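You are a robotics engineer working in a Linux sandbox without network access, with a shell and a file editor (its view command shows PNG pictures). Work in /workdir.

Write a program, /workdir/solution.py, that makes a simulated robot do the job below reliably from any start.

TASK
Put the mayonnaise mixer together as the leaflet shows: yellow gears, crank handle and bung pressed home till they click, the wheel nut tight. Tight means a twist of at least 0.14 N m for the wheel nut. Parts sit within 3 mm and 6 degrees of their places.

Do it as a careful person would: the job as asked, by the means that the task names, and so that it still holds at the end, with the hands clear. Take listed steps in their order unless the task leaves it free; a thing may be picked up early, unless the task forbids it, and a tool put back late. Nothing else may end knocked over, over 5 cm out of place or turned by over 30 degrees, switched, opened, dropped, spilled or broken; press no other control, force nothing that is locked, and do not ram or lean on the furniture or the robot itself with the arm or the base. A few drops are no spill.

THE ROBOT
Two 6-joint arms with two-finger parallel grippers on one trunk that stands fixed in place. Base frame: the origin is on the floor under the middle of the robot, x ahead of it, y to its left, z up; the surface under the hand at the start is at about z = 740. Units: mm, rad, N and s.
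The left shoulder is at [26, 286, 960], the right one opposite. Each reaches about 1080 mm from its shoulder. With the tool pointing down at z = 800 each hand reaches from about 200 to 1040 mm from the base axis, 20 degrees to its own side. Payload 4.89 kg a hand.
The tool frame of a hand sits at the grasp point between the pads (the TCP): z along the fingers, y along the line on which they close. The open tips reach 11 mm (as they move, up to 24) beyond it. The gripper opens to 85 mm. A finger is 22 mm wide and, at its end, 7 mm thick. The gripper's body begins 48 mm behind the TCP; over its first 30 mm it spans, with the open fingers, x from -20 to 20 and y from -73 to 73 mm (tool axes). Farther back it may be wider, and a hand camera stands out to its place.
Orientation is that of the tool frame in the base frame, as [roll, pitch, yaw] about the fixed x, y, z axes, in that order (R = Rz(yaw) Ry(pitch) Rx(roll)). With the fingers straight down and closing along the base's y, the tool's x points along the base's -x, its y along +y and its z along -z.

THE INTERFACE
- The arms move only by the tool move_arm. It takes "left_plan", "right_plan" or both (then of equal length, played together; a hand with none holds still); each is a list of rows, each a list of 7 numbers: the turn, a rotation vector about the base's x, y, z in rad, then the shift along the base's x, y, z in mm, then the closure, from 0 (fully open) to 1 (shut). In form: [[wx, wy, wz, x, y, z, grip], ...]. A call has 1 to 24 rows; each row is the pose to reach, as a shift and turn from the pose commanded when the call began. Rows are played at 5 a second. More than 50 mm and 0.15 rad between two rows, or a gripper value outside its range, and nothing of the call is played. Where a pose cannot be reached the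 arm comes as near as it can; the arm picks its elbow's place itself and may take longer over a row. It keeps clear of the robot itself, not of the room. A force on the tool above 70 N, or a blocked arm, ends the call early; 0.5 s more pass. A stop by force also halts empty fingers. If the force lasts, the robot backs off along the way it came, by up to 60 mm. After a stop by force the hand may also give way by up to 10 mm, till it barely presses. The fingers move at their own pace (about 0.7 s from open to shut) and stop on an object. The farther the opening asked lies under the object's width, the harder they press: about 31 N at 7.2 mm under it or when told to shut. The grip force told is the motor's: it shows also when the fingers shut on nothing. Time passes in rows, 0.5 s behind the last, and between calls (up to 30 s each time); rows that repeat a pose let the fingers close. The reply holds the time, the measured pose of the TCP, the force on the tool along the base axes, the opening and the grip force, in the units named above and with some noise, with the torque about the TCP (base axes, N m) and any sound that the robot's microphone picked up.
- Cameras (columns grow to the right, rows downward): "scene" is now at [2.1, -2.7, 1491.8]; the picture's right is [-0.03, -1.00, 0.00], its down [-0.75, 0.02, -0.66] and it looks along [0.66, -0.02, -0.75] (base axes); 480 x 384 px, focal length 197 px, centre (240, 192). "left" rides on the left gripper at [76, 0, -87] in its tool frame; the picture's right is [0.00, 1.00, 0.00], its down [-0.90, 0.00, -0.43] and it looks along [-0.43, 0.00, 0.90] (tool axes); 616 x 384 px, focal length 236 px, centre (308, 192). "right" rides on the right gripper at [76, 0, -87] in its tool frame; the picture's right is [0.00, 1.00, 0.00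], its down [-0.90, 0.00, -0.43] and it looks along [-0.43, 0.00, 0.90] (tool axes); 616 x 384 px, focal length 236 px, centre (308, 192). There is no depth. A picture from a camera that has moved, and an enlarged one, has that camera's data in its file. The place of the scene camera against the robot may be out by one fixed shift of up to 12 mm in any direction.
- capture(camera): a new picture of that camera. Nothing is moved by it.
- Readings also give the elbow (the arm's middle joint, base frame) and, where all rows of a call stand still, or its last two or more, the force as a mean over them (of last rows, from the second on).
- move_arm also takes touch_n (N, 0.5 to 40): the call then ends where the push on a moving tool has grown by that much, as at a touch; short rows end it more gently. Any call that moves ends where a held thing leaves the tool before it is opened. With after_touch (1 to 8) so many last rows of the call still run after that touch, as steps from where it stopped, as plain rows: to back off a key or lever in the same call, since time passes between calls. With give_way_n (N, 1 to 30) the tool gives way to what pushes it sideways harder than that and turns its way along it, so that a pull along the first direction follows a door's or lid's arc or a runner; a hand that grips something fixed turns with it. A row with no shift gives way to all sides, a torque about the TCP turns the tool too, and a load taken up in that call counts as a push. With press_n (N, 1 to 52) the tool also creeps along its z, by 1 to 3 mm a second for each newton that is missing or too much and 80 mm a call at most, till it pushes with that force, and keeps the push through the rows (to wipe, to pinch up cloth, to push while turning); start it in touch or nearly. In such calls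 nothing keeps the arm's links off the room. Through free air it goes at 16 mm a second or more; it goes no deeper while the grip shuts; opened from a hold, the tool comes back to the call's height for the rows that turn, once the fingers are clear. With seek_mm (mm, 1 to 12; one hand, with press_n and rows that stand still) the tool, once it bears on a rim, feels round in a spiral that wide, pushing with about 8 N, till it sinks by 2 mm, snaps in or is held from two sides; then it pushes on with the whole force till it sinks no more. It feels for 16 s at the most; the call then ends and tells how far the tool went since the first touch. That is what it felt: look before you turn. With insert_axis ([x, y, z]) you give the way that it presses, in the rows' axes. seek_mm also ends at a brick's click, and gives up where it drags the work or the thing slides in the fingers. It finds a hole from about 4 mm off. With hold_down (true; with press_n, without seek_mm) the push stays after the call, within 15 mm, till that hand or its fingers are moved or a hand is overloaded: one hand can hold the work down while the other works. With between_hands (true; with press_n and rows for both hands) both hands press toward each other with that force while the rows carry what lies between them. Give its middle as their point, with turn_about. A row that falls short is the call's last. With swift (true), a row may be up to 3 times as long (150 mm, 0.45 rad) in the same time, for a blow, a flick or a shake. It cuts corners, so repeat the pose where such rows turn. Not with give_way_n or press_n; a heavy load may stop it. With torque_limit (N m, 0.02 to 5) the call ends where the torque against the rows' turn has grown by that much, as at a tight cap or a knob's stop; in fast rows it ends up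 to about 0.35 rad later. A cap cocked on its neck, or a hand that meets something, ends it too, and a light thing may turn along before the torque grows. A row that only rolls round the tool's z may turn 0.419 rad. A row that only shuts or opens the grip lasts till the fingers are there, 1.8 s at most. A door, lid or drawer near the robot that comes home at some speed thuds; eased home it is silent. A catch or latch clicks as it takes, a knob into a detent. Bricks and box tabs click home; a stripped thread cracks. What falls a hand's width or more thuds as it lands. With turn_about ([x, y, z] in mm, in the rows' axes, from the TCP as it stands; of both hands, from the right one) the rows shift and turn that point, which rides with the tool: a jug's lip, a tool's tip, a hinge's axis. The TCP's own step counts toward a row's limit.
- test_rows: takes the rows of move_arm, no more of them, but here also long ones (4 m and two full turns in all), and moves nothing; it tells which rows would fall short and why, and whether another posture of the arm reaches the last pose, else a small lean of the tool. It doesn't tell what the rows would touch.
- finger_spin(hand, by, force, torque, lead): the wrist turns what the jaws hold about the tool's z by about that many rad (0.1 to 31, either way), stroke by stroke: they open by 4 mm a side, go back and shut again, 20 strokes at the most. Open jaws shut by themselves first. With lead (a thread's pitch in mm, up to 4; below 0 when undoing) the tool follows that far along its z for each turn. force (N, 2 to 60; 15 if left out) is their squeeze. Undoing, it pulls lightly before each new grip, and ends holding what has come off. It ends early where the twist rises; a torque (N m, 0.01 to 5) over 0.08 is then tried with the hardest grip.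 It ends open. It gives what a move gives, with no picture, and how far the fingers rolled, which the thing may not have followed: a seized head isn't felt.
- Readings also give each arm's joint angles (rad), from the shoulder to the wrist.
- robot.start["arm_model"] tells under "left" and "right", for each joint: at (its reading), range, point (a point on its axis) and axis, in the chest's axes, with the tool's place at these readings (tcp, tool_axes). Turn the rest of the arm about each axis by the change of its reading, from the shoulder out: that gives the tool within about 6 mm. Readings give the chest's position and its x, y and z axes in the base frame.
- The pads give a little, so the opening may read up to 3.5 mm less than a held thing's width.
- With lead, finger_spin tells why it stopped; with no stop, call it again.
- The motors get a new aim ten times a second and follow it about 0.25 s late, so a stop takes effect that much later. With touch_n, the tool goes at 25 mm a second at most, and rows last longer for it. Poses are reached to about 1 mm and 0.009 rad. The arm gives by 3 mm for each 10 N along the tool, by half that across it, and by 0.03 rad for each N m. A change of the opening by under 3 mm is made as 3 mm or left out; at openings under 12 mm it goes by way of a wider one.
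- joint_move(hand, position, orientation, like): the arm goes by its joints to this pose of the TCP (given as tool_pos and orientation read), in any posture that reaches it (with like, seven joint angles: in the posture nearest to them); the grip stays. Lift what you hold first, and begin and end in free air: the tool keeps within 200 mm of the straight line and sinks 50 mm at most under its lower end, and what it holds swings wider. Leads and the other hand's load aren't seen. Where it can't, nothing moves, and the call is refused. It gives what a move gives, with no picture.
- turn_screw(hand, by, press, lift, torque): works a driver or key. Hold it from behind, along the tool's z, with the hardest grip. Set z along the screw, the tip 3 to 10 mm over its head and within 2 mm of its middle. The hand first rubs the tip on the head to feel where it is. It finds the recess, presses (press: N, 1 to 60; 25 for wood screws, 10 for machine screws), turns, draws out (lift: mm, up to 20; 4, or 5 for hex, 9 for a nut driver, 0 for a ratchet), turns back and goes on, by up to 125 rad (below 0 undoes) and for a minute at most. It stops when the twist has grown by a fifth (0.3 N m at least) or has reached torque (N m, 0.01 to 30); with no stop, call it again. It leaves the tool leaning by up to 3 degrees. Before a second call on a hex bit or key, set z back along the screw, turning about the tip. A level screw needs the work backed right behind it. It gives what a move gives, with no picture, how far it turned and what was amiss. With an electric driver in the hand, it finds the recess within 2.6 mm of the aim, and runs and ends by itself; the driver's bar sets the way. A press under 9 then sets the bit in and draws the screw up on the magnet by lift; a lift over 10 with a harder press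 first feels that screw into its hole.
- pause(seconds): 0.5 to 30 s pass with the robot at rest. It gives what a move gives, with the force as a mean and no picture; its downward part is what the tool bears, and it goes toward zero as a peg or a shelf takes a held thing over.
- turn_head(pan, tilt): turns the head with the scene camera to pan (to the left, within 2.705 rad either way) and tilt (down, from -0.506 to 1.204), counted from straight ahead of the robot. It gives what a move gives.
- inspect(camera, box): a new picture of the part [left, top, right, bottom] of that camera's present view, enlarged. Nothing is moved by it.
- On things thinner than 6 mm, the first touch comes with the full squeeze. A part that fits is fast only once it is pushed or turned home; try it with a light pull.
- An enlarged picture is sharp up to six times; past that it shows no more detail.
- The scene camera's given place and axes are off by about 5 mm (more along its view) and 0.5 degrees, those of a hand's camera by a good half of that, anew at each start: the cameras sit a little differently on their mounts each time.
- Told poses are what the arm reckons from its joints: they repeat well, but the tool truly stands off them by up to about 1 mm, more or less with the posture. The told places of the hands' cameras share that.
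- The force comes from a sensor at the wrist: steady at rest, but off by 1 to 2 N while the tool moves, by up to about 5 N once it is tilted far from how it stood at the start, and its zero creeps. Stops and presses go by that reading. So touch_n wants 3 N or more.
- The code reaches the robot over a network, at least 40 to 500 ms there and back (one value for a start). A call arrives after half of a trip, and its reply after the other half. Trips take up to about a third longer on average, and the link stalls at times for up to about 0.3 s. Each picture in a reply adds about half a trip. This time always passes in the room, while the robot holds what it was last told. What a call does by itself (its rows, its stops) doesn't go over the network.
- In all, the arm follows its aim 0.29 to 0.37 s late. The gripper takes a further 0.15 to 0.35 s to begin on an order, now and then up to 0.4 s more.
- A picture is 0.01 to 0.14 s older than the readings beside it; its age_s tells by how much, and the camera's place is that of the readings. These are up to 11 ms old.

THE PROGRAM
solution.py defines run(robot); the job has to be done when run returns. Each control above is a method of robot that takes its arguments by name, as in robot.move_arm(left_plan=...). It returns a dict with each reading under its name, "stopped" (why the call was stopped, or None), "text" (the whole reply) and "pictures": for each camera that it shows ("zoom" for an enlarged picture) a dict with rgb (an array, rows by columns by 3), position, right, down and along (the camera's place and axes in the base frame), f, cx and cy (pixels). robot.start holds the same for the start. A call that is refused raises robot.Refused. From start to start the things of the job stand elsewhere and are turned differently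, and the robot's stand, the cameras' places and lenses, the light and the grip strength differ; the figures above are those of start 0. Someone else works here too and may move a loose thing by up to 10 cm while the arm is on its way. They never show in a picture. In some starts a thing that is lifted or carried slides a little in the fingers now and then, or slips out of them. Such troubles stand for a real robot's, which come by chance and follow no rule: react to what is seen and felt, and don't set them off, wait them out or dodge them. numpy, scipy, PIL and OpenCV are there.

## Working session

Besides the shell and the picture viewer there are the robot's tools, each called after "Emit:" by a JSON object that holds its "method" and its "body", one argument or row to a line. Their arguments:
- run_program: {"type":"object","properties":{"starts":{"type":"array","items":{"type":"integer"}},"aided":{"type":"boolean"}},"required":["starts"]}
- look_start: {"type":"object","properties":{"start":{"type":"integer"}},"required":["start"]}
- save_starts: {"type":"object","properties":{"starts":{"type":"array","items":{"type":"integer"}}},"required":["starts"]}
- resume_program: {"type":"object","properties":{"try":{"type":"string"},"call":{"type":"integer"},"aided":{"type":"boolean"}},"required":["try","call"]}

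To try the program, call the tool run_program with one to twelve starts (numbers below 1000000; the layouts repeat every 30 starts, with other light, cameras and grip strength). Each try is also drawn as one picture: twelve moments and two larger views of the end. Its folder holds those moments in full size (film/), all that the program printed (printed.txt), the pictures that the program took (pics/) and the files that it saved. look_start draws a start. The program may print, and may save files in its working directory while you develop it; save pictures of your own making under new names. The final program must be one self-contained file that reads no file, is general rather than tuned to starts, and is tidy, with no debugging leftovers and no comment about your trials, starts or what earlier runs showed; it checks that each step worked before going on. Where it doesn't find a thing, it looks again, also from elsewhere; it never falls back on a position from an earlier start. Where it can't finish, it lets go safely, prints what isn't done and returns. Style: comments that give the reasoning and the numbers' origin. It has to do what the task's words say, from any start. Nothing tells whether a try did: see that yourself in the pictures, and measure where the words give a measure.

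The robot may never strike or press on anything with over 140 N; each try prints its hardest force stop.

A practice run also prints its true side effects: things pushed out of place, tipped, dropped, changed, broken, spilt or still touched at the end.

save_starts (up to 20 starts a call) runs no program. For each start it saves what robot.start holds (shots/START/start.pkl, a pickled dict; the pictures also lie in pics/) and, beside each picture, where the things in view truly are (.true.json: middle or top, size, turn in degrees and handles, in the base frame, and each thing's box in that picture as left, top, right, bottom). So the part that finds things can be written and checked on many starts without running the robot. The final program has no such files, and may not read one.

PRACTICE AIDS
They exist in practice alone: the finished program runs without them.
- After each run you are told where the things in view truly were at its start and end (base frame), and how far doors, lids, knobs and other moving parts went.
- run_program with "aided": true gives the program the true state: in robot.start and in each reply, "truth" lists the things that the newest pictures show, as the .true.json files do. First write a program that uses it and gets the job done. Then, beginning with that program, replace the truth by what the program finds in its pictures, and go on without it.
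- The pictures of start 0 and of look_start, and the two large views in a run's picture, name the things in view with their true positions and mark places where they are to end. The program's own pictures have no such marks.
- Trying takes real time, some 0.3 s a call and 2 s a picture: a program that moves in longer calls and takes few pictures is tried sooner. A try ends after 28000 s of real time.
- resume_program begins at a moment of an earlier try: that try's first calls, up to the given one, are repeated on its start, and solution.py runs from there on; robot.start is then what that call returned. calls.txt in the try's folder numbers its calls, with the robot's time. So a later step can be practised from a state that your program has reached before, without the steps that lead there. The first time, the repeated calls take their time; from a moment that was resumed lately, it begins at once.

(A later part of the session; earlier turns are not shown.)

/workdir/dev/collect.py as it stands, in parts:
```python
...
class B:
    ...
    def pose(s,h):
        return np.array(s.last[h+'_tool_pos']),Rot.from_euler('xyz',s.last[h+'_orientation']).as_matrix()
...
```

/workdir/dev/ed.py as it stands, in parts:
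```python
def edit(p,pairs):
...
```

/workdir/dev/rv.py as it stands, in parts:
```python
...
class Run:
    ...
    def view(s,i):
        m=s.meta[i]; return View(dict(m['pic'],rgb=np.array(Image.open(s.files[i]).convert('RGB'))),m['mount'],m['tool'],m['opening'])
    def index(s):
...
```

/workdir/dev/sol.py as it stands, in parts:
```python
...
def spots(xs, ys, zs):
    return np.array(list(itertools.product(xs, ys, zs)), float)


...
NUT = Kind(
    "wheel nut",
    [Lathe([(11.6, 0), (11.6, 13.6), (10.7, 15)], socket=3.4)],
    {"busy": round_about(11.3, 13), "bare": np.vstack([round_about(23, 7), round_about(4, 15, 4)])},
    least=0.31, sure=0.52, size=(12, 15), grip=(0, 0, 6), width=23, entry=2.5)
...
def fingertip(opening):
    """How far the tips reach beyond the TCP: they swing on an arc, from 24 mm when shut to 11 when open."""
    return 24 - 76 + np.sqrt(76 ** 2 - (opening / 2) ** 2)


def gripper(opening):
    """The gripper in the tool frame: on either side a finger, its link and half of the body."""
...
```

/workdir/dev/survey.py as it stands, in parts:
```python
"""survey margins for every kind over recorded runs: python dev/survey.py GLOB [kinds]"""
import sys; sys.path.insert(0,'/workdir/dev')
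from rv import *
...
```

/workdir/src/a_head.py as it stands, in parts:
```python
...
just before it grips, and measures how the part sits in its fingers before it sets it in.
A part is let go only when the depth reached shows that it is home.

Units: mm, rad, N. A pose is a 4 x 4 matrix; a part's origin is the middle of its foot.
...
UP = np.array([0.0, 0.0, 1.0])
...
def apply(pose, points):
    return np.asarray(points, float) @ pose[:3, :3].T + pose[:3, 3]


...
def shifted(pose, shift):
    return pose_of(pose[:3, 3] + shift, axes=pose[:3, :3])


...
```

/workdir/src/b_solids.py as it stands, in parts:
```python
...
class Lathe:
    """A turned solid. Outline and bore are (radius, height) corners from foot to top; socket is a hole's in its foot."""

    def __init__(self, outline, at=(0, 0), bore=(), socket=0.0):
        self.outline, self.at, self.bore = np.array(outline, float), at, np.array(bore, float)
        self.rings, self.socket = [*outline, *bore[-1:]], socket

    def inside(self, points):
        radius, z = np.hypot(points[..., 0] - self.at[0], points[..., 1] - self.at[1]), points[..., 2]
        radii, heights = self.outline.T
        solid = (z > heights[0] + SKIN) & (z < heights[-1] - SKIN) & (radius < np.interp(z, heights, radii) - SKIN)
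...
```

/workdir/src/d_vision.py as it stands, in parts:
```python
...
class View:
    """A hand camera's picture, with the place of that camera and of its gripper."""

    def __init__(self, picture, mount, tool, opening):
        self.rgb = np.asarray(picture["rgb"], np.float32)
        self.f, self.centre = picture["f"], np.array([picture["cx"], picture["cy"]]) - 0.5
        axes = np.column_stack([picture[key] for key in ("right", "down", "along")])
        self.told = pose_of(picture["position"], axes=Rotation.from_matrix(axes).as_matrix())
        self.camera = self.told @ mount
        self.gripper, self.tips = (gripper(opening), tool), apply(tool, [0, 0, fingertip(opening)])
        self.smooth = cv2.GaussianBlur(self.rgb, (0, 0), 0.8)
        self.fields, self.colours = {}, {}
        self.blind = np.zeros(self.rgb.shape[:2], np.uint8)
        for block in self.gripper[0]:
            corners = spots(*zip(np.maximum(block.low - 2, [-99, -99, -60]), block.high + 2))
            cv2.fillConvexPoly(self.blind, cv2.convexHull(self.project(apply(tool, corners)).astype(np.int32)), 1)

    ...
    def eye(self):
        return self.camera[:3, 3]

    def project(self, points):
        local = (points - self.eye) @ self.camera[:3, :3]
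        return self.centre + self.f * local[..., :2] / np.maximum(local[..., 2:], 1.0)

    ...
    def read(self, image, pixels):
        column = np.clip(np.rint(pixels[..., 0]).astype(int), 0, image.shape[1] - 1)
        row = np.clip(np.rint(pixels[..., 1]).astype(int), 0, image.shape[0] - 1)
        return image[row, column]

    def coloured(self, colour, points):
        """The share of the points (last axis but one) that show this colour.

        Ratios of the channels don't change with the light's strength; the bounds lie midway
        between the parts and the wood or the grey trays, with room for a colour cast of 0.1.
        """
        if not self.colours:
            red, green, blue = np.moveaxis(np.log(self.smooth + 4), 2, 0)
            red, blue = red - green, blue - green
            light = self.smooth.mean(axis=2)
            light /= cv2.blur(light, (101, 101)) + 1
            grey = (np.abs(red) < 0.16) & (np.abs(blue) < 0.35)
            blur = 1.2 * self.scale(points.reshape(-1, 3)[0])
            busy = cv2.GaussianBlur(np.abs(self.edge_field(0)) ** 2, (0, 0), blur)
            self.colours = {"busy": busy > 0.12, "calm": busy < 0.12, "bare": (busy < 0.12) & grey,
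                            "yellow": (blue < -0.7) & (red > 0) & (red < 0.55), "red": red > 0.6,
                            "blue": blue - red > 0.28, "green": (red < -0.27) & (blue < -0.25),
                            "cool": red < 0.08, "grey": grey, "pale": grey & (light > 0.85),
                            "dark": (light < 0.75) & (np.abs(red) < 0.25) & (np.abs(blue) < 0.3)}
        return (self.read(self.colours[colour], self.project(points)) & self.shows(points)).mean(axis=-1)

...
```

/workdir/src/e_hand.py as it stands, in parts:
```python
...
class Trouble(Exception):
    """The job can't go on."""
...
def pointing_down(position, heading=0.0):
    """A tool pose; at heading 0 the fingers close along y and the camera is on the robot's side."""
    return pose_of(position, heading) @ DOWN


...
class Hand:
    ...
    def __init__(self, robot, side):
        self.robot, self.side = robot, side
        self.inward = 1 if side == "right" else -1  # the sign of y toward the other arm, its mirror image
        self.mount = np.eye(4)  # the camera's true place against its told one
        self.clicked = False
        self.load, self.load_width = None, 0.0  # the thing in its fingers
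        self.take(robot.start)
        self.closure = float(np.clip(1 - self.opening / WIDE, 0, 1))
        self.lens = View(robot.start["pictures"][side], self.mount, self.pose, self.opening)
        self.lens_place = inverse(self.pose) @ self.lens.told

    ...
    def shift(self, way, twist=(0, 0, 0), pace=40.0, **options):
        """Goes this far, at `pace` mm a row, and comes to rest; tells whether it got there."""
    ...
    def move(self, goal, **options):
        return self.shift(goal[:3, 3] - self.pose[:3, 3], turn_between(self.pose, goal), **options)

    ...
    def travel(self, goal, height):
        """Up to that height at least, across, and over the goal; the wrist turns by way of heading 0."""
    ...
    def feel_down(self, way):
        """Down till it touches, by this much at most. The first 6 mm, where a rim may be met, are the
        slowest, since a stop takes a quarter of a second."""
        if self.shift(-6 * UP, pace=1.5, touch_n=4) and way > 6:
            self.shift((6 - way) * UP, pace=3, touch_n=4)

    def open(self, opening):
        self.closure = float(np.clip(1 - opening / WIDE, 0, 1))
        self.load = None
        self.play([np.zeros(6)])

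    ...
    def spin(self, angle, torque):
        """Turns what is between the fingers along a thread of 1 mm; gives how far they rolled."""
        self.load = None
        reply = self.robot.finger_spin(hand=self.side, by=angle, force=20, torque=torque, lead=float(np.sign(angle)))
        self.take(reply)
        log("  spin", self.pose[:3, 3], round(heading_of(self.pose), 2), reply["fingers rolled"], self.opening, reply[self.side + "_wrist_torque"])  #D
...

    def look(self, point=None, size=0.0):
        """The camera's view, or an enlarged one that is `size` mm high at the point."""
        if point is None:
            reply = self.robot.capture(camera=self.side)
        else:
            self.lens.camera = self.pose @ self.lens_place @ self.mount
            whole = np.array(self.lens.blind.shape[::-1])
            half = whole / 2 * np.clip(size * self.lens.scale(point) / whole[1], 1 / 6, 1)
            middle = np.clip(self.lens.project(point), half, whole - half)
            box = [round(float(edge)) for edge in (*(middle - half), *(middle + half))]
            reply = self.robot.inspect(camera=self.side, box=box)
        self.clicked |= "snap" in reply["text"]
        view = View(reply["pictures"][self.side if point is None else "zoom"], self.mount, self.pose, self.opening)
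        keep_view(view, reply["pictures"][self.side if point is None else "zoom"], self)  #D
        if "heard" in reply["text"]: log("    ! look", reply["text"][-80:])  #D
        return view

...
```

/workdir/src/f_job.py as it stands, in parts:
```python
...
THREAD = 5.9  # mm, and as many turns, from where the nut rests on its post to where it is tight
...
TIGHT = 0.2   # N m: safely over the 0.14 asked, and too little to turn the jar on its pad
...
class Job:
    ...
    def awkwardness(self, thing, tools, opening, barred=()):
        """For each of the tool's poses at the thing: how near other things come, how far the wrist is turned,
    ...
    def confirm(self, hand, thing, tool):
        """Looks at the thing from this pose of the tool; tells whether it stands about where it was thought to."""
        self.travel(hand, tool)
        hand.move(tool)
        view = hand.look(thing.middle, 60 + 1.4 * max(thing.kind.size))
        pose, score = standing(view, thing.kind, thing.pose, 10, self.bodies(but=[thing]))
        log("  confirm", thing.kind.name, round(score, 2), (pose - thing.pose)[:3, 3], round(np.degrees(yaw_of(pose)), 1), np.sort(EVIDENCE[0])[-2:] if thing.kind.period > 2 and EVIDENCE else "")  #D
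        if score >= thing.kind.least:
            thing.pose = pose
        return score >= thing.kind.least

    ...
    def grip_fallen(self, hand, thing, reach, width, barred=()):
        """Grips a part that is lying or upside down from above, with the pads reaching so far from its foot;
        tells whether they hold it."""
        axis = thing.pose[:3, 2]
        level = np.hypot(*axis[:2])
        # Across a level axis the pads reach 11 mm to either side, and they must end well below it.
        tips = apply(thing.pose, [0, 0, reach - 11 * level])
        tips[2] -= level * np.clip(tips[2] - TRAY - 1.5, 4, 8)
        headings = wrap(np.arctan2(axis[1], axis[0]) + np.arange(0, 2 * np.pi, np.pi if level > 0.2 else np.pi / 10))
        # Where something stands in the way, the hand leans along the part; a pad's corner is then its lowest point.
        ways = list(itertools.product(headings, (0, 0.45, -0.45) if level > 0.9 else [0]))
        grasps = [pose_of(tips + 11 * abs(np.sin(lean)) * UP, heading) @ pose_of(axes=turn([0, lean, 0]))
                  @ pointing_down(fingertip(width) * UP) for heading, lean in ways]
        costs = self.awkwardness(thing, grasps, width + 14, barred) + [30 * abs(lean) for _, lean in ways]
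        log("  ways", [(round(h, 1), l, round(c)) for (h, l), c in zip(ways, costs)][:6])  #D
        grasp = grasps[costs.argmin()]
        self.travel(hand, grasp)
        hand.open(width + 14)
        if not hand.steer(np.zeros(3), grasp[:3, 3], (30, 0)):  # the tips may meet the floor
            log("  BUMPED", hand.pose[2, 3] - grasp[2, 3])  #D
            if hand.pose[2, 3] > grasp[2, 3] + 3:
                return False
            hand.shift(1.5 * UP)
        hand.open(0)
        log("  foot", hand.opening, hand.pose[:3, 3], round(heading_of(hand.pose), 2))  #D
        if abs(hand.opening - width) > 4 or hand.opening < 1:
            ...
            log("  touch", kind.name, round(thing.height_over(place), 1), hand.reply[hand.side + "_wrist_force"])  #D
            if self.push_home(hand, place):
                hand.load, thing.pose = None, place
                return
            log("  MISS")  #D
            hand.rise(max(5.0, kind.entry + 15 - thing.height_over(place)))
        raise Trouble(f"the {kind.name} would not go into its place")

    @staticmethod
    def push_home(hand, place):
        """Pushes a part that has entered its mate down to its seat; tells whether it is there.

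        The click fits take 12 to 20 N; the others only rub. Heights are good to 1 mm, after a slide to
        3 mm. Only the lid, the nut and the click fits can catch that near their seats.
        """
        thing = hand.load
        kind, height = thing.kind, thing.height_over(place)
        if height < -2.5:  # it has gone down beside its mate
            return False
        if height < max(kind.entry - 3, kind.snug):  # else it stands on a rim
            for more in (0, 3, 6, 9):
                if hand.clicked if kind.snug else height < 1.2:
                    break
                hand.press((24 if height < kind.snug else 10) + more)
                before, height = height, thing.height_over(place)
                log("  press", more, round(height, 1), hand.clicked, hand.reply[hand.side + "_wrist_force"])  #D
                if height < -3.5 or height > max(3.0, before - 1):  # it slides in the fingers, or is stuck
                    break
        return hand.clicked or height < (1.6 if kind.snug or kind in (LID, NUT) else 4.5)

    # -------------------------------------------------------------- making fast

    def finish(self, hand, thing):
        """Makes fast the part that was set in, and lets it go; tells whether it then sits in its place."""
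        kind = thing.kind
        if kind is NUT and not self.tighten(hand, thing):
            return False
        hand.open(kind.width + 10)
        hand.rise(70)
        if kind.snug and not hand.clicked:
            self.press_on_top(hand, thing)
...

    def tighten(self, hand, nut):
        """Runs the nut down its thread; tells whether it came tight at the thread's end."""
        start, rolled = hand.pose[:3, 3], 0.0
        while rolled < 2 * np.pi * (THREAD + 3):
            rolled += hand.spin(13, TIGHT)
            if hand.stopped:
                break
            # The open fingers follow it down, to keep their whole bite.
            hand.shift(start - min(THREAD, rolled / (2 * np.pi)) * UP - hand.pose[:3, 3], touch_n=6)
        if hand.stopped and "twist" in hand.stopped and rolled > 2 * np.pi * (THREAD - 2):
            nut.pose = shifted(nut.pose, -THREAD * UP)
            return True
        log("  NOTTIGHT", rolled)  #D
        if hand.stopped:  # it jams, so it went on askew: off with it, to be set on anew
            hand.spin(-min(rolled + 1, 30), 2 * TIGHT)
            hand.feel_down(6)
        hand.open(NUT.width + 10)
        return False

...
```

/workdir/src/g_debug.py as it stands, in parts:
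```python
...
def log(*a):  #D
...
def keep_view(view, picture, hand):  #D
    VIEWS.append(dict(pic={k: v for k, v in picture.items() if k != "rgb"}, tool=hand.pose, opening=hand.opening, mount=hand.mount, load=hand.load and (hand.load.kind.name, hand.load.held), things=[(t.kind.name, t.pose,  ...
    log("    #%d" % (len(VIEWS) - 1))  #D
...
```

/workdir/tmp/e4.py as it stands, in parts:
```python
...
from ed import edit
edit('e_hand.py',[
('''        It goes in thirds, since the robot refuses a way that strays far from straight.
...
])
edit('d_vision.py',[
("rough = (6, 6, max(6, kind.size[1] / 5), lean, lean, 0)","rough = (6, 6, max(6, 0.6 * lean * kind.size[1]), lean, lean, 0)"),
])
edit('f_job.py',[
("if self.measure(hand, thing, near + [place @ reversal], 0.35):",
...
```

```bash
cd /workdir; cat > tmp/e5.py <<'E'
import sys; sys.path.insert(0,'/workdir/dev')
from ed import edit
edit('d_vision.py',[
("def __init__(self, picture, mount, tool, opening):","def __init__(self, picture, mount, tool, opening, cast=(0, 0)):"),
("""        self.fields, self.colours = {}, {}
""","""        self.cast, self.fields, self.colours = cast, {}, {}
"""),
(('    def coloured(self','            light = self.smooth.mean'),
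'''    def tints(self):
        """At each pixel the logarithms of red and of blue over green, which don't change with the light's strength."""
        levels = np.log(self.smooth + 4)
        return levels[..., ::2] - levels[..., 1:2]

    def cast_on_fingers(self, opening):
        """The picture's colour cast, from the grey fingers; the wood's glow alone tints them by 0.05 and -0.06."""
        across = np.outer((-1, 1), opening / 2 + np.arange(3, 8)).ravel()
        sides = apply(self.gripper[1], spots([11], across, fingertip(opening) - np.arange(6, 34, 2)))
        return np.median(self.read(self.tints(), self.project(sides)), axis=0) - (0.05, -0.06)

    def coloured(self, colour, points):
        """The share of the points (last axis but one) that show this colour.

        The bounds lie midway between the parts and the wood or the grey trays.
        """
        if not self.colours:
            red, blue = np.moveaxis(self.tints() - self.cast, 2, 0)
'''),
])
edit('e_hand.py',[
("""        self.mount = np.eye(4)  # the camera's true place against its told one
""","""        self.mount, self.cast = np.eye(4), (0, 0)  # the camera's true place against its told one, and its colour cast
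"""),
("""        view = View(reply["pictures"][self.side if point is None else "zoom"], self.mount, self.pose, self.opening)
""","""        picture = reply["pictures"][self.side if point is None else "zoom"]
        view = View(picture, self.mount, self.pose, self.opening, self.cast)
        if point is None:
            view.cast = self.cast = view.cast_on_fingers(self.opening)
            log("  cast", self.side, self.cast)  #D
"""),
("""keep_view(view, reply["pictures"][self.side if point is None else "zoom"], self)""","keep_view(view, picture, self)"),
])
edit('g_debug.py',[("mount=hand.mount,","mount=hand.mount, cast=hand.cast,")])
edit('f_job.py',[
(("        # Where something stands in the way, the hand leans","        self.travel(hand, grasp)\n"),
"""        grasps = [pointing_down(tips + fingertip(width) * UP, heading) for heading in headings]
        grasp = grasps[self.awkwardness(thing, grasps, width + 14, barred).argmin()]
"""),
("""            hand.move(tool)
            views.append(hand.look(middle, 60""","""            hand.move(tool, touch_n=8)
            views.append(hand.look(middle, 60"""),
(("    def tighten(self","    @staticmethod\n    def press_on_top"),
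'''    @staticmethod
    def tighten(hand, nut):
        """Runs the nut down its thread; tells whether it came tight at the thread's end."""
        start, rolled = hand.pose[:3, 3], 0.0
        for _ in range(5):  # enough for the thread and half as much again
            if rolled:  # the fingers creep up with each stroke; to keep their bite they go down ahead of the nut
                hand.open(NUT.width + 10)
                hand.shift(start - min(THREAD + 1, rolled / (2 * np.pi) + 2) * UP - hand.pose[:3, 3], touch_n=6)
            rolled += hand.spin(13, TIGHT)
            if hand.stopped and "twist" in hand.stopped:
                if rolled > 2 * np.pi * (THREAD - 2):
                    nut.pose = shifted(nut.pose, -THREAD * UP)
                    return True
                log("  JAM", rolled)  #D
                hand.spin(-rolled - 1, 2 * TIGHT)  # it jams, so it went on askew: off with it, to be set on anew
                hand.feel_down(6)
                break
        else:
            if hand.stopped:
                raise Trouble(f"the wheel nut would not come tight: {hand.stopped}")
        log("  NOTTIGHT", rolled)  #D
        hand.open(NUT.width + 10)
        return False

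'''),
])
edit('a_head.py',[
("""A part is let go only when the depth reached shows that it is home.
""","""A part is let go only when the depth reached shows that it is home. One that slips out of
the fingers and falls over is taken by its foot and passed, upright, to the other hand.
""")])
edit('b_solids.py',[
('''    """A turned solid. Outline and bore are (radius, height) corners from foot to top; socket is a hole's in its foot."""
''','''    """A turned solid, with (radius, height) corners from foot to top; socket is the radius of a hole in its foot."""
''')])
E
python tmp/e5.py; sed -i "s/m\['mount'\],m\['tool'\],m\['opening'\])/m['mount'],m['tool'],m['opening'],m.get('cast',(0,0)))/" dev/rv.py; python dev/build.py; cat dev/survey.py
```

```text
"""survey margins for every kind over recorded runs: python dev/survey.py GLOB [kinds]"""
import sys; sys.path.insert(0,'/workdir/dev')
from rv import *
import json
from multiprocessing import Pool
KN={k.name:k for k in (JAR,BEATER,LID,GEAR,WHEEL,NUT,HANDLE,BUNG,DRIPPER,NEEDLE,GEAR_TRAY)}
def truth(start):
    out=[]
    for f in glob.glob(f'/workdir/shots/{start%30}/**/*.true.json',recursive=True):
        t=json.load(open(f)); t=t if isinstance(t,list) else t.get('things',t)
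        for x in t:
            if x['name'] in K and not any(k is K[x['name']] and apart(p,tpose(x))<3 for k,p in out): out.append((K[x['name']],tpose(x)))
    return out
def one(d):
    cv2.setNumThreads(1)
    r=Run(d); idx=r.index(); T=truth(int(d.split('start')[1])); res={}
    sol.log=lambda *a: None
    first=lambda w:[i for s,i,l in idx if l.startswith('finds '+w)][0]
    def surveyed(last):
        tool=r.meta[last]['tool']; centre=tool[:2,3]+(60,0)
        mids=[centre+s for s in itertools.product((-130,0,130),(-100,100))]
        return [(r.view(last-6),centre,220)]+[(r.view(last-5+k),m,130) for k,m in enumerate(mids)]
    def whole(i): return [(r.view(i),r.meta[i]['tool'][:2,3]+(60,0),220)]
    job=Job.__new__(Job); job.things=[]
    def do(kind,views):
        trues=[p for k,p in T if k is kind]
        if trues and (not want or kind.name.split()[-1] in want):
            least=kind.least; kind.least=-1; t0=time.time(); f=job.finds(kind,views); kind.least=least
            tm=[max([m for m,q in f if apart(p,q)<10],default=0) for p in trues]
            fm,fq=max([(m,tuple(q[:2,3].round())) for m,q in f if all(apart(p,q)>=10 for p in trues)],default=(0,0))
            yaw=[round(float(np.degrees(wrap(yaw_of(q)-yaw_of(p),kind.period))),0) for p in trues for m,q in f if apart(p,q)<10 and kind.period>1]
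            res[kind.name]=(min(tm),fm,time.time()-t0,yaw,fq)
        job.things+=[Thing(kind,p) for p in trues]
    do(LID,whole(first('lid'))); do(BEATER,surveyed(first('beater'))); do(JAR,whole(first('jar')))
    i=first('yellow'); job.things=[Thing(KN[n],p,s) for n,p,s in r.meta[i]['things']]
    views=surveyed(i)
    for kind in (GEAR,WHEEL,DRIPPER,BUNG,NEEDLE,HANDLE,NUT): do(kind,views)
    return d,res
want=sys.argv[2:]
dirs=[d for d in sorted(glob.glob('/workdir/runs/'+sys.argv[1]+'_start*')) if os.path.exists(d+'/views.pkl') and 'finds yellow' in open(d+'/log.txt').read()]
with Pool(2) as p: out=p.map(one,dirs,1)
full=out
for name in KN:
    out=[(d,res) for d,res in full if name in res]
    if not out: continue
    a=np.array([res[name][:3] for d,res in out]); o=np.argsort(a[:,0])[:3]; g=np.argsort(a[:,0]-a[:,1])[:2]
    bad=[(d[-11:],res[name][3]) for d,res in out if any(abs(y)>8 for y in res[name][3])]
    print(f'{name:13s} sure {KN[name].sure:.2f} true med {np.median(a[:,0]):.2f} low',[(out[k][0][-11:].replace('_start',':').strip('s/'),round(a[k,0],2)) for k in o],'false',[(out[k][0][-11:].replace('_start',':').strip('s/'),round(a[k,1],2),out[k][1][name][4]) for k in np.argsort(-a[:,1])[:3]],'gap',[round(a[k,0]-a[k,1],2) for k in g],f't {a[:,2].mean():.1f}',bad[:4],len(bad),len(out))
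print(len(full),'runs')
```

Emit:
{"method": "save_starts", "body": {
  "starts": [180,181,182,183,184,185,186,187,188,189,190,191,192,193,194,210,211,212,213,214]
}}

```text
shots/180: start.pkl, pics/000_scene.true.json, pics/000_right.true.json, pics/000_left.true.json
shots/181: start.pkl, pics/000_scene.true.json, pics/000_right.true.json, pics/000_left.true.json
shots/182: start.pkl, pics/000_scene.true.json, pics/000_right.true.json, pics/000_left.true.json
shots/183: start.pkl, pics/000_scene.true.json, pics/000_right.true.json, pics/000_left.true.json
shots/184: start.pkl, pics/000_scene.true.json, pics/000_right.true.json, pics/000_left.true.json
shots/185: start.pkl, pics/000_scene.true.json, pics/000_right.true.json, pics/000_left.true.json
shots/186: start.pkl, pics/000_scene.true.json, pics/000_right.true.json, pics/000_left.true.json
shots/187: start.pkl, pics/000_scene.true.json, pics/000_right.true.json, pics/000_left.true.json
shots/188: start.pkl, pics/000_scene.true.json, pics/000_right.true.json, pics/000_left.true.json
shots/189: start.pkl, pics/000_scene.true.json, pics/000_right.true.json, pics/000_left.true.json
shots/190: start.pkl, pics/000_scene.true.json, pics/000_right.true.json, pics/000_left.true.json
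shots/191: start.pkl, pics/000_scene.true.json, pics/000_right.true.json, pics/000_left.true.json
shots/192: start.pkl, pics/000_scene.true.json, pics/000_right.true.json, pics/000_left.true.json
shots/193: start.pkl, pics/000_scene.true.json, pics/000_right.true.json, pics/000_left.true.json
shots/194: start.pkl, pics/000_scene.true.json, pics/000_right.true.json, pics/000_left.true.json
shots/210: start.pkl, pics/000_scene.true.json, pics/000_right.true.json, pics/000_left.true.json
shots/211: start.pkl, pics/000_scene.true.json, pics/000_right.true.json, pics/000_left.true.json
shots/212: start.pkl, pics/000_scene.true.json, pics/000_right.true.json, pics/000_left.true.json
shots/213: start.pkl, pics/000_scene.true.json, pics/000_right.true.json, pics/000_left.true.json
shots/214: start.pkl, pics/000_scene.true.json, pics/000_right.true.json, pics/000_left.true.json
```

```bash
cd /workdir && ls && wc -l src/*.py
```

```text
dev
keep
pics
runs
shots
solution.py
src
start0
tmp
   79 src/a_head.py
  128 src/b_solids.py
  161 src/c_parts.py
  351 src/d_vision.py
  180 src/e_hand.py
  725 src/f_job.py
   12 src/g_debug.py
 1636 total
```

```bash
cd /workdir && cat src/a_head.py src/e_hand.py
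```

```text
"""Puts the mayonnaise mixer together in the order of its leaflet.

The left hand sets the two beaters and the lid, the right hand all the rest. Every part
is found by laying a solid model of it on the edges in the hand cameras' pictures. The
fits have about 1 mm of play, so each hand first calibrates its camera, looks once more
just before it grips, and measures how the part sits in its fingers before it sets it in.
A part is let go only when the depth reached shows that it is home. One that slips out of
the fingers and falls over is taken by its foot and passed, upright, to the other hand.

Units: mm, rad, N. A pose is a 4 x 4 matrix; a part's origin is the middle of its foot.
"""
import itertools
from dataclasses import dataclass, field, replace

import cv2
import numpy as np
from scipy.optimize import least_squares
from scipy.spatial.transform import Rotation

UP = np.array([0.0, 0.0, 1.0])


# ------------------------------------------------------------------ poses

def pose_of(position=(0, 0, 0), yaw=0.0, axes=None):
    pose = np.eye(4)
    pose[:3, :3] = turn([0, 0, yaw]) if axes is None else axes
    pose[:3, 3] = position
    return pose


def turn(vector):
    return Rotation.from_rotvec(vector).as_matrix()


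def turn_between(start, end):
    return Rotation.from_matrix(end[:3, :3] @ start[:3, :3].T).as_rotvec()


def apply(pose, points):
    return np.asarray(points, float) @ pose[:3, :3].T + pose[:3, 3]


def inverse(pose):
    return np.linalg.inv(pose)


def shifted(pose, shift):
    return pose_of(pose[:3, 3] + shift, axes=pose[:3, :3])


def moves_in(frame, steps):
    """Steps (three shifts, three turns) along and about the frame's axes, as moves in the base frame."""
    steps = np.asarray(steps, float)
    moves = np.tile(np.eye(4), steps.shape[:-1] + (1, 1))
    moves[..., :3, :3], moves[..., :3, 3] = turn(steps[..., 3:]), steps[..., :3]
    return frame @ moves @ inverse(frame)


def yaw_of(pose):
    return float(np.arctan2(pose[1, 0], pose[0, 0]))


def tilt_of(pose):
    return float(np.arccos(np.clip(pose[2, 2], -1, 1)))


def wrap(angle, period=2 * np.pi):
    return (angle + period / 2) % period - period / 2


def unit(vectors):
    return vectors / np.maximum(np.linalg.norm(vectors, axis=-1, keepdims=True), 1e-9)


def apart(a, b):
    """Level distance between two poses."""
    return float(np.linalg.norm(a[:2, 3] - b[:2, 3]))



# ------------------------------------------------------------------ the hands

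DOWN = pose_of(axes=np.diag([-1.0, 1.0, -1.0]))
WIDE = 85.0
WRIST_LENGTH = 242.0  # from the TCP back to the axis of joint 6, by the arm's model
MOST_HEADING = 2.3  # the wrist turns 3.05 rad either way, and the arm's own swing takes up to 0.7 of that


class Trouble(Exception):
    """The job can't go on."""


class Slipped(Exception):
    """What a hand held has left its fingers."""


def pointing_down(position, heading=0.0):
    """A tool pose; at heading 0 the fingers close along y and the camera is on the robot's side."""
    return pose_of(position, heading) @ DOWN


def heading_of(tool):
    return yaw_of(tool @ DOWN)


class Hand:
    """One arm with its gripper and camera."""

    def __init__(self, robot, side):
        self.robot, self.side = robot, side
        self.inward = 1 if side == "right" else -1  # the sign of y toward the other arm, its mirror image
        self.mount, self.cast = np.eye(4), (0, 0)  # the camera's true place against its told one, and its colour cast
        self.clicked = False
        self.load, self.load_width = None, 0.0  # the thing in its fingers
        self.take(robot.start)
        self.closure = float(np.clip(1 - self.opening / WIDE, 0, 1))
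        self.lens = View(robot.start["pictures"][side], self.mount, self.pose, self.opening)
        self.lens_place = inverse(self.pose) @ self.lens.told

    def take(self, reply):
        self.pose = pose_of(reply[self.side + "_tool_pos"],
                            axes=Rotation.from_euler("xyz", reply[self.side + "_orientation"]).as_matrix())
        self.opening, self.joints = reply[self.side + "_width"], list(reply[self.side + "_joint angles"])
        self.stopped = reply["stopped"]
        self.clicked |= "snap" in reply["text"]
        self.reply = reply  #D
        if (self.stopped and "force on the tool changed" not in self.stopped) or "heard" in reply["text"]: log("    !", self.side, (self.stopped or "")[:170], [x for x in reply["text"].split("\n") if "heard" in x], self.pose[:3, 3], self.opening, "t", reply["time_s"])  #D
        if self.load:
            self.load.pose = self.pose @ self.load.held
            if self.opening < max(self.load_width - 5, 1):  # the pads give 3.5 mm at most
                self.load = None
                raise Slipped("a part slipped out of the fingers")

    def play(self, steps, **options):
        """Plays steps (turn, shift); tells whether they ran to their end."""
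        rows = [[*map(float, step), self.closure] for step in steps]
        self.take(self.robot.move_arm(**{self.side + "_plan": rows}, **options))
        return not self.stopped

    def shift(self, way, twist=(0, 0, 0), pace=40.0, **options):
        """Goes this far, at `pace` mm a row, and comes to rest; tells whether it got there."""
        whole = np.concatenate([twist, way])
        count = int(max(1, np.ceil(np.linalg.norm(way) / pace), np.ceil(np.linalg.norm(twist) / 0.13)))
        for done in range(0, count, 23):
            steps = [whole * (k + 1) / count for k in range(min(23, count - done))]
            if not self.play(steps + steps[-1:], **options):
                return False
        return True

    def move(self, goal, **options):
        return self.shift(goal[:3, 3] - self.pose[:3, 3], turn_between(self.pose, goal), **options)

    def rise(self, way):
        """Straight up: gently out of whatever it is in, then briskly."""
        self.shift(min(way, 25) * UP, pace=8)
        if way > 25:
            self.shift((way - 25) * UP)

    def travel(self, goal, height):
        """Up to that height at least, across, and over the goal; the wrist turns by way of heading 0."""
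        if self.pose[2, 3] < height - 3:
            self.shift((height - self.pose[2, 3]) * UP)
        legs = [shifted(goal, max(0.0, height - goal[2, 3]) * UP)]
        start, end = heading_of(self.pose), heading_of(goal)
        if abs(end - start) > 2.5:
            legs.insert(0, pointing_down((self.pose[:3, 3] + legs[0][:3, 3]) / 2, (start + end) / 2))
        for leg in legs:
            if not self.move(leg) and not self.move(leg, pace=20, touch_n=10):
                raise Trouble(f"the {self.side} arm was stopped on its way: {self.stopped}")

    def swing(self, start, posture, begin, end):
        """Turns joint 6 alone, which swings the tool inward and up; the angles count from that pose and posture.

        It goes in thirds, since the robot refuses a way that strays far from straight, and it never
        halts with that joint within 0.08 rad of zero, where joints 5 and 7 line up.
        """
        axis = self.inward * pose_of(yaw=self.inward * posture[0])[:3, 0]
        wrist = pose_of(apply(start, [0, 0, -WRIST_LENGTH]))
        for bend in posture[5] - np.linspace(begin, end, 4)[1:]:
            bend = float(np.copysign(max(abs(bend), 0.08), bend))
            goal = moves_in(wrist, [0, 0, 0, *((posture[5] - bend) * axis)]) @ start
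            self.take(self.robot.joint_move(
                hand=self.side, position=goal[:3, 3].tolist(), like=[*posture[:5], bend, posture[6]],
                orientation=Rotation.from_matrix(goal[:3, :3]).as_euler("xyz").tolist()))
            log("  swing", self.side, self.pose[:3, 3], self.pose[:3, 2], self.pose[:3, 0], np.array(self.joints), self.reply[self.side + "_elbow"], self.reply["time_s"])  #D
            if self.stopped:
                raise Trouble(f"the {self.side} arm was stopped on its way: {self.stopped}")

    def steer(self, point, goal, heights):
        """Brings a point of the tool frame down to these heights over the goal in turn; tells whether it met nothing.

        The joints have about 0.5 mm of slack. Mending the miss only while going down keeps that
        slack on one side, and mending it in part keeps the tool from swinging to and fro.
        """
        for height in heights:
            miss = goal + height * UP - apply(self.pose, point)
            if np.hypot(*miss[:2]) < 1.5:
                miss[:2] *= 0.7
            if not self.shift(miss, pace=5, touch_n=6):
                return False
        return True

    def feel_down(self, way):
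        """Down till it touches, by this much at most. The first 6 mm, where a rim may be met, are the
        slowest, since a stop takes a quarter of a second."""
        if self.shift(-6 * UP, pace=1.5, touch_n=4) and way > 6:
            self.shift((6 - way) * UP, pace=3, touch_n=4)

    def open(self, opening):
        self.closure = float(np.clip(1 - opening / WIDE, 0, 1))
        self.load = None
        self.play([np.zeros(6)])

    def hold(self, thing):
        """Takes note that the thing, as it is now, goes with the hand."""
        self.load, self.load_width, thing.held = thing, self.opening, inverse(self.pose) @ thing.pose

    def press(self, force):
        """Pushes along the fingers for about two seconds."""
        self.play([np.zeros(6)] * 12, press_n=force)

    def spin(self, angle, torque):
        """Turns what is between the fingers along a thread of 1 mm; gives how far they rolled."""
        self.load = None
        reply = self.robot.finger_spin(hand=self.side, by=angle, force=20, torque=torque, lead=float(np.sign(angle)))
        self.take(reply)
        log("  spin", self.pose[:3, 3], round(heading_of(self.pose), 2), reply["fingers rolled"], self.opening, reply[self.side + "_wrist_torque"])  #D
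        return abs(reply["fingers rolled"])

    def look(self, point=None, size=0.0):
        """The camera's view, or an enlarged one that is `size` mm high at the point."""
        if point is None:
            reply = self.robot.capture(camera=self.side)
        else:
            self.lens.camera = self.pose @ self.lens_place @ self.mount
            whole = np.array(self.lens.blind.shape[::-1])
            half = whole / 2 * np.clip(size * self.lens.scale(point) / whole[1], 1 / 6, 1)
            middle = np.clip(self.lens.project(point), half, whole - half)
            box = [round(float(edge)) for edge in (*(middle - half), *(middle + half))]
            reply = self.robot.inspect(camera=self.side, box=box)
        self.clicked |= "snap" in reply["text"]
        picture = reply["pictures"][self.side if point is None else "zoom"]
        view = View(picture, self.mount, self.pose, self.opening, self.cast)
        if point is None:
            view.cast = self.cast = view.cast_on_fingers(self.opening)
            log("  cast", self.side, self.cast)  #D
        keep_view(view, picture, self)  #D
        if "heard" in reply["text"]: log("    ! look", reply["text"][-80:])  #D
        return view

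    def look_at_grip(self, kind):
        below = fingertip(kind.width) + kind.grip[2] - kind.size[1] / 2
        return self.look(apply(self.pose, [0, 0, below]), 55 + max(kind.size[0], 0.45 * kind.size[1]))

    @property
    def pads(self):
        """The frame between the ends of the pads, where a part can pivot."""
        return self.pose @ pose_of([0, 0, fingertip(self.opening) - 8])
```

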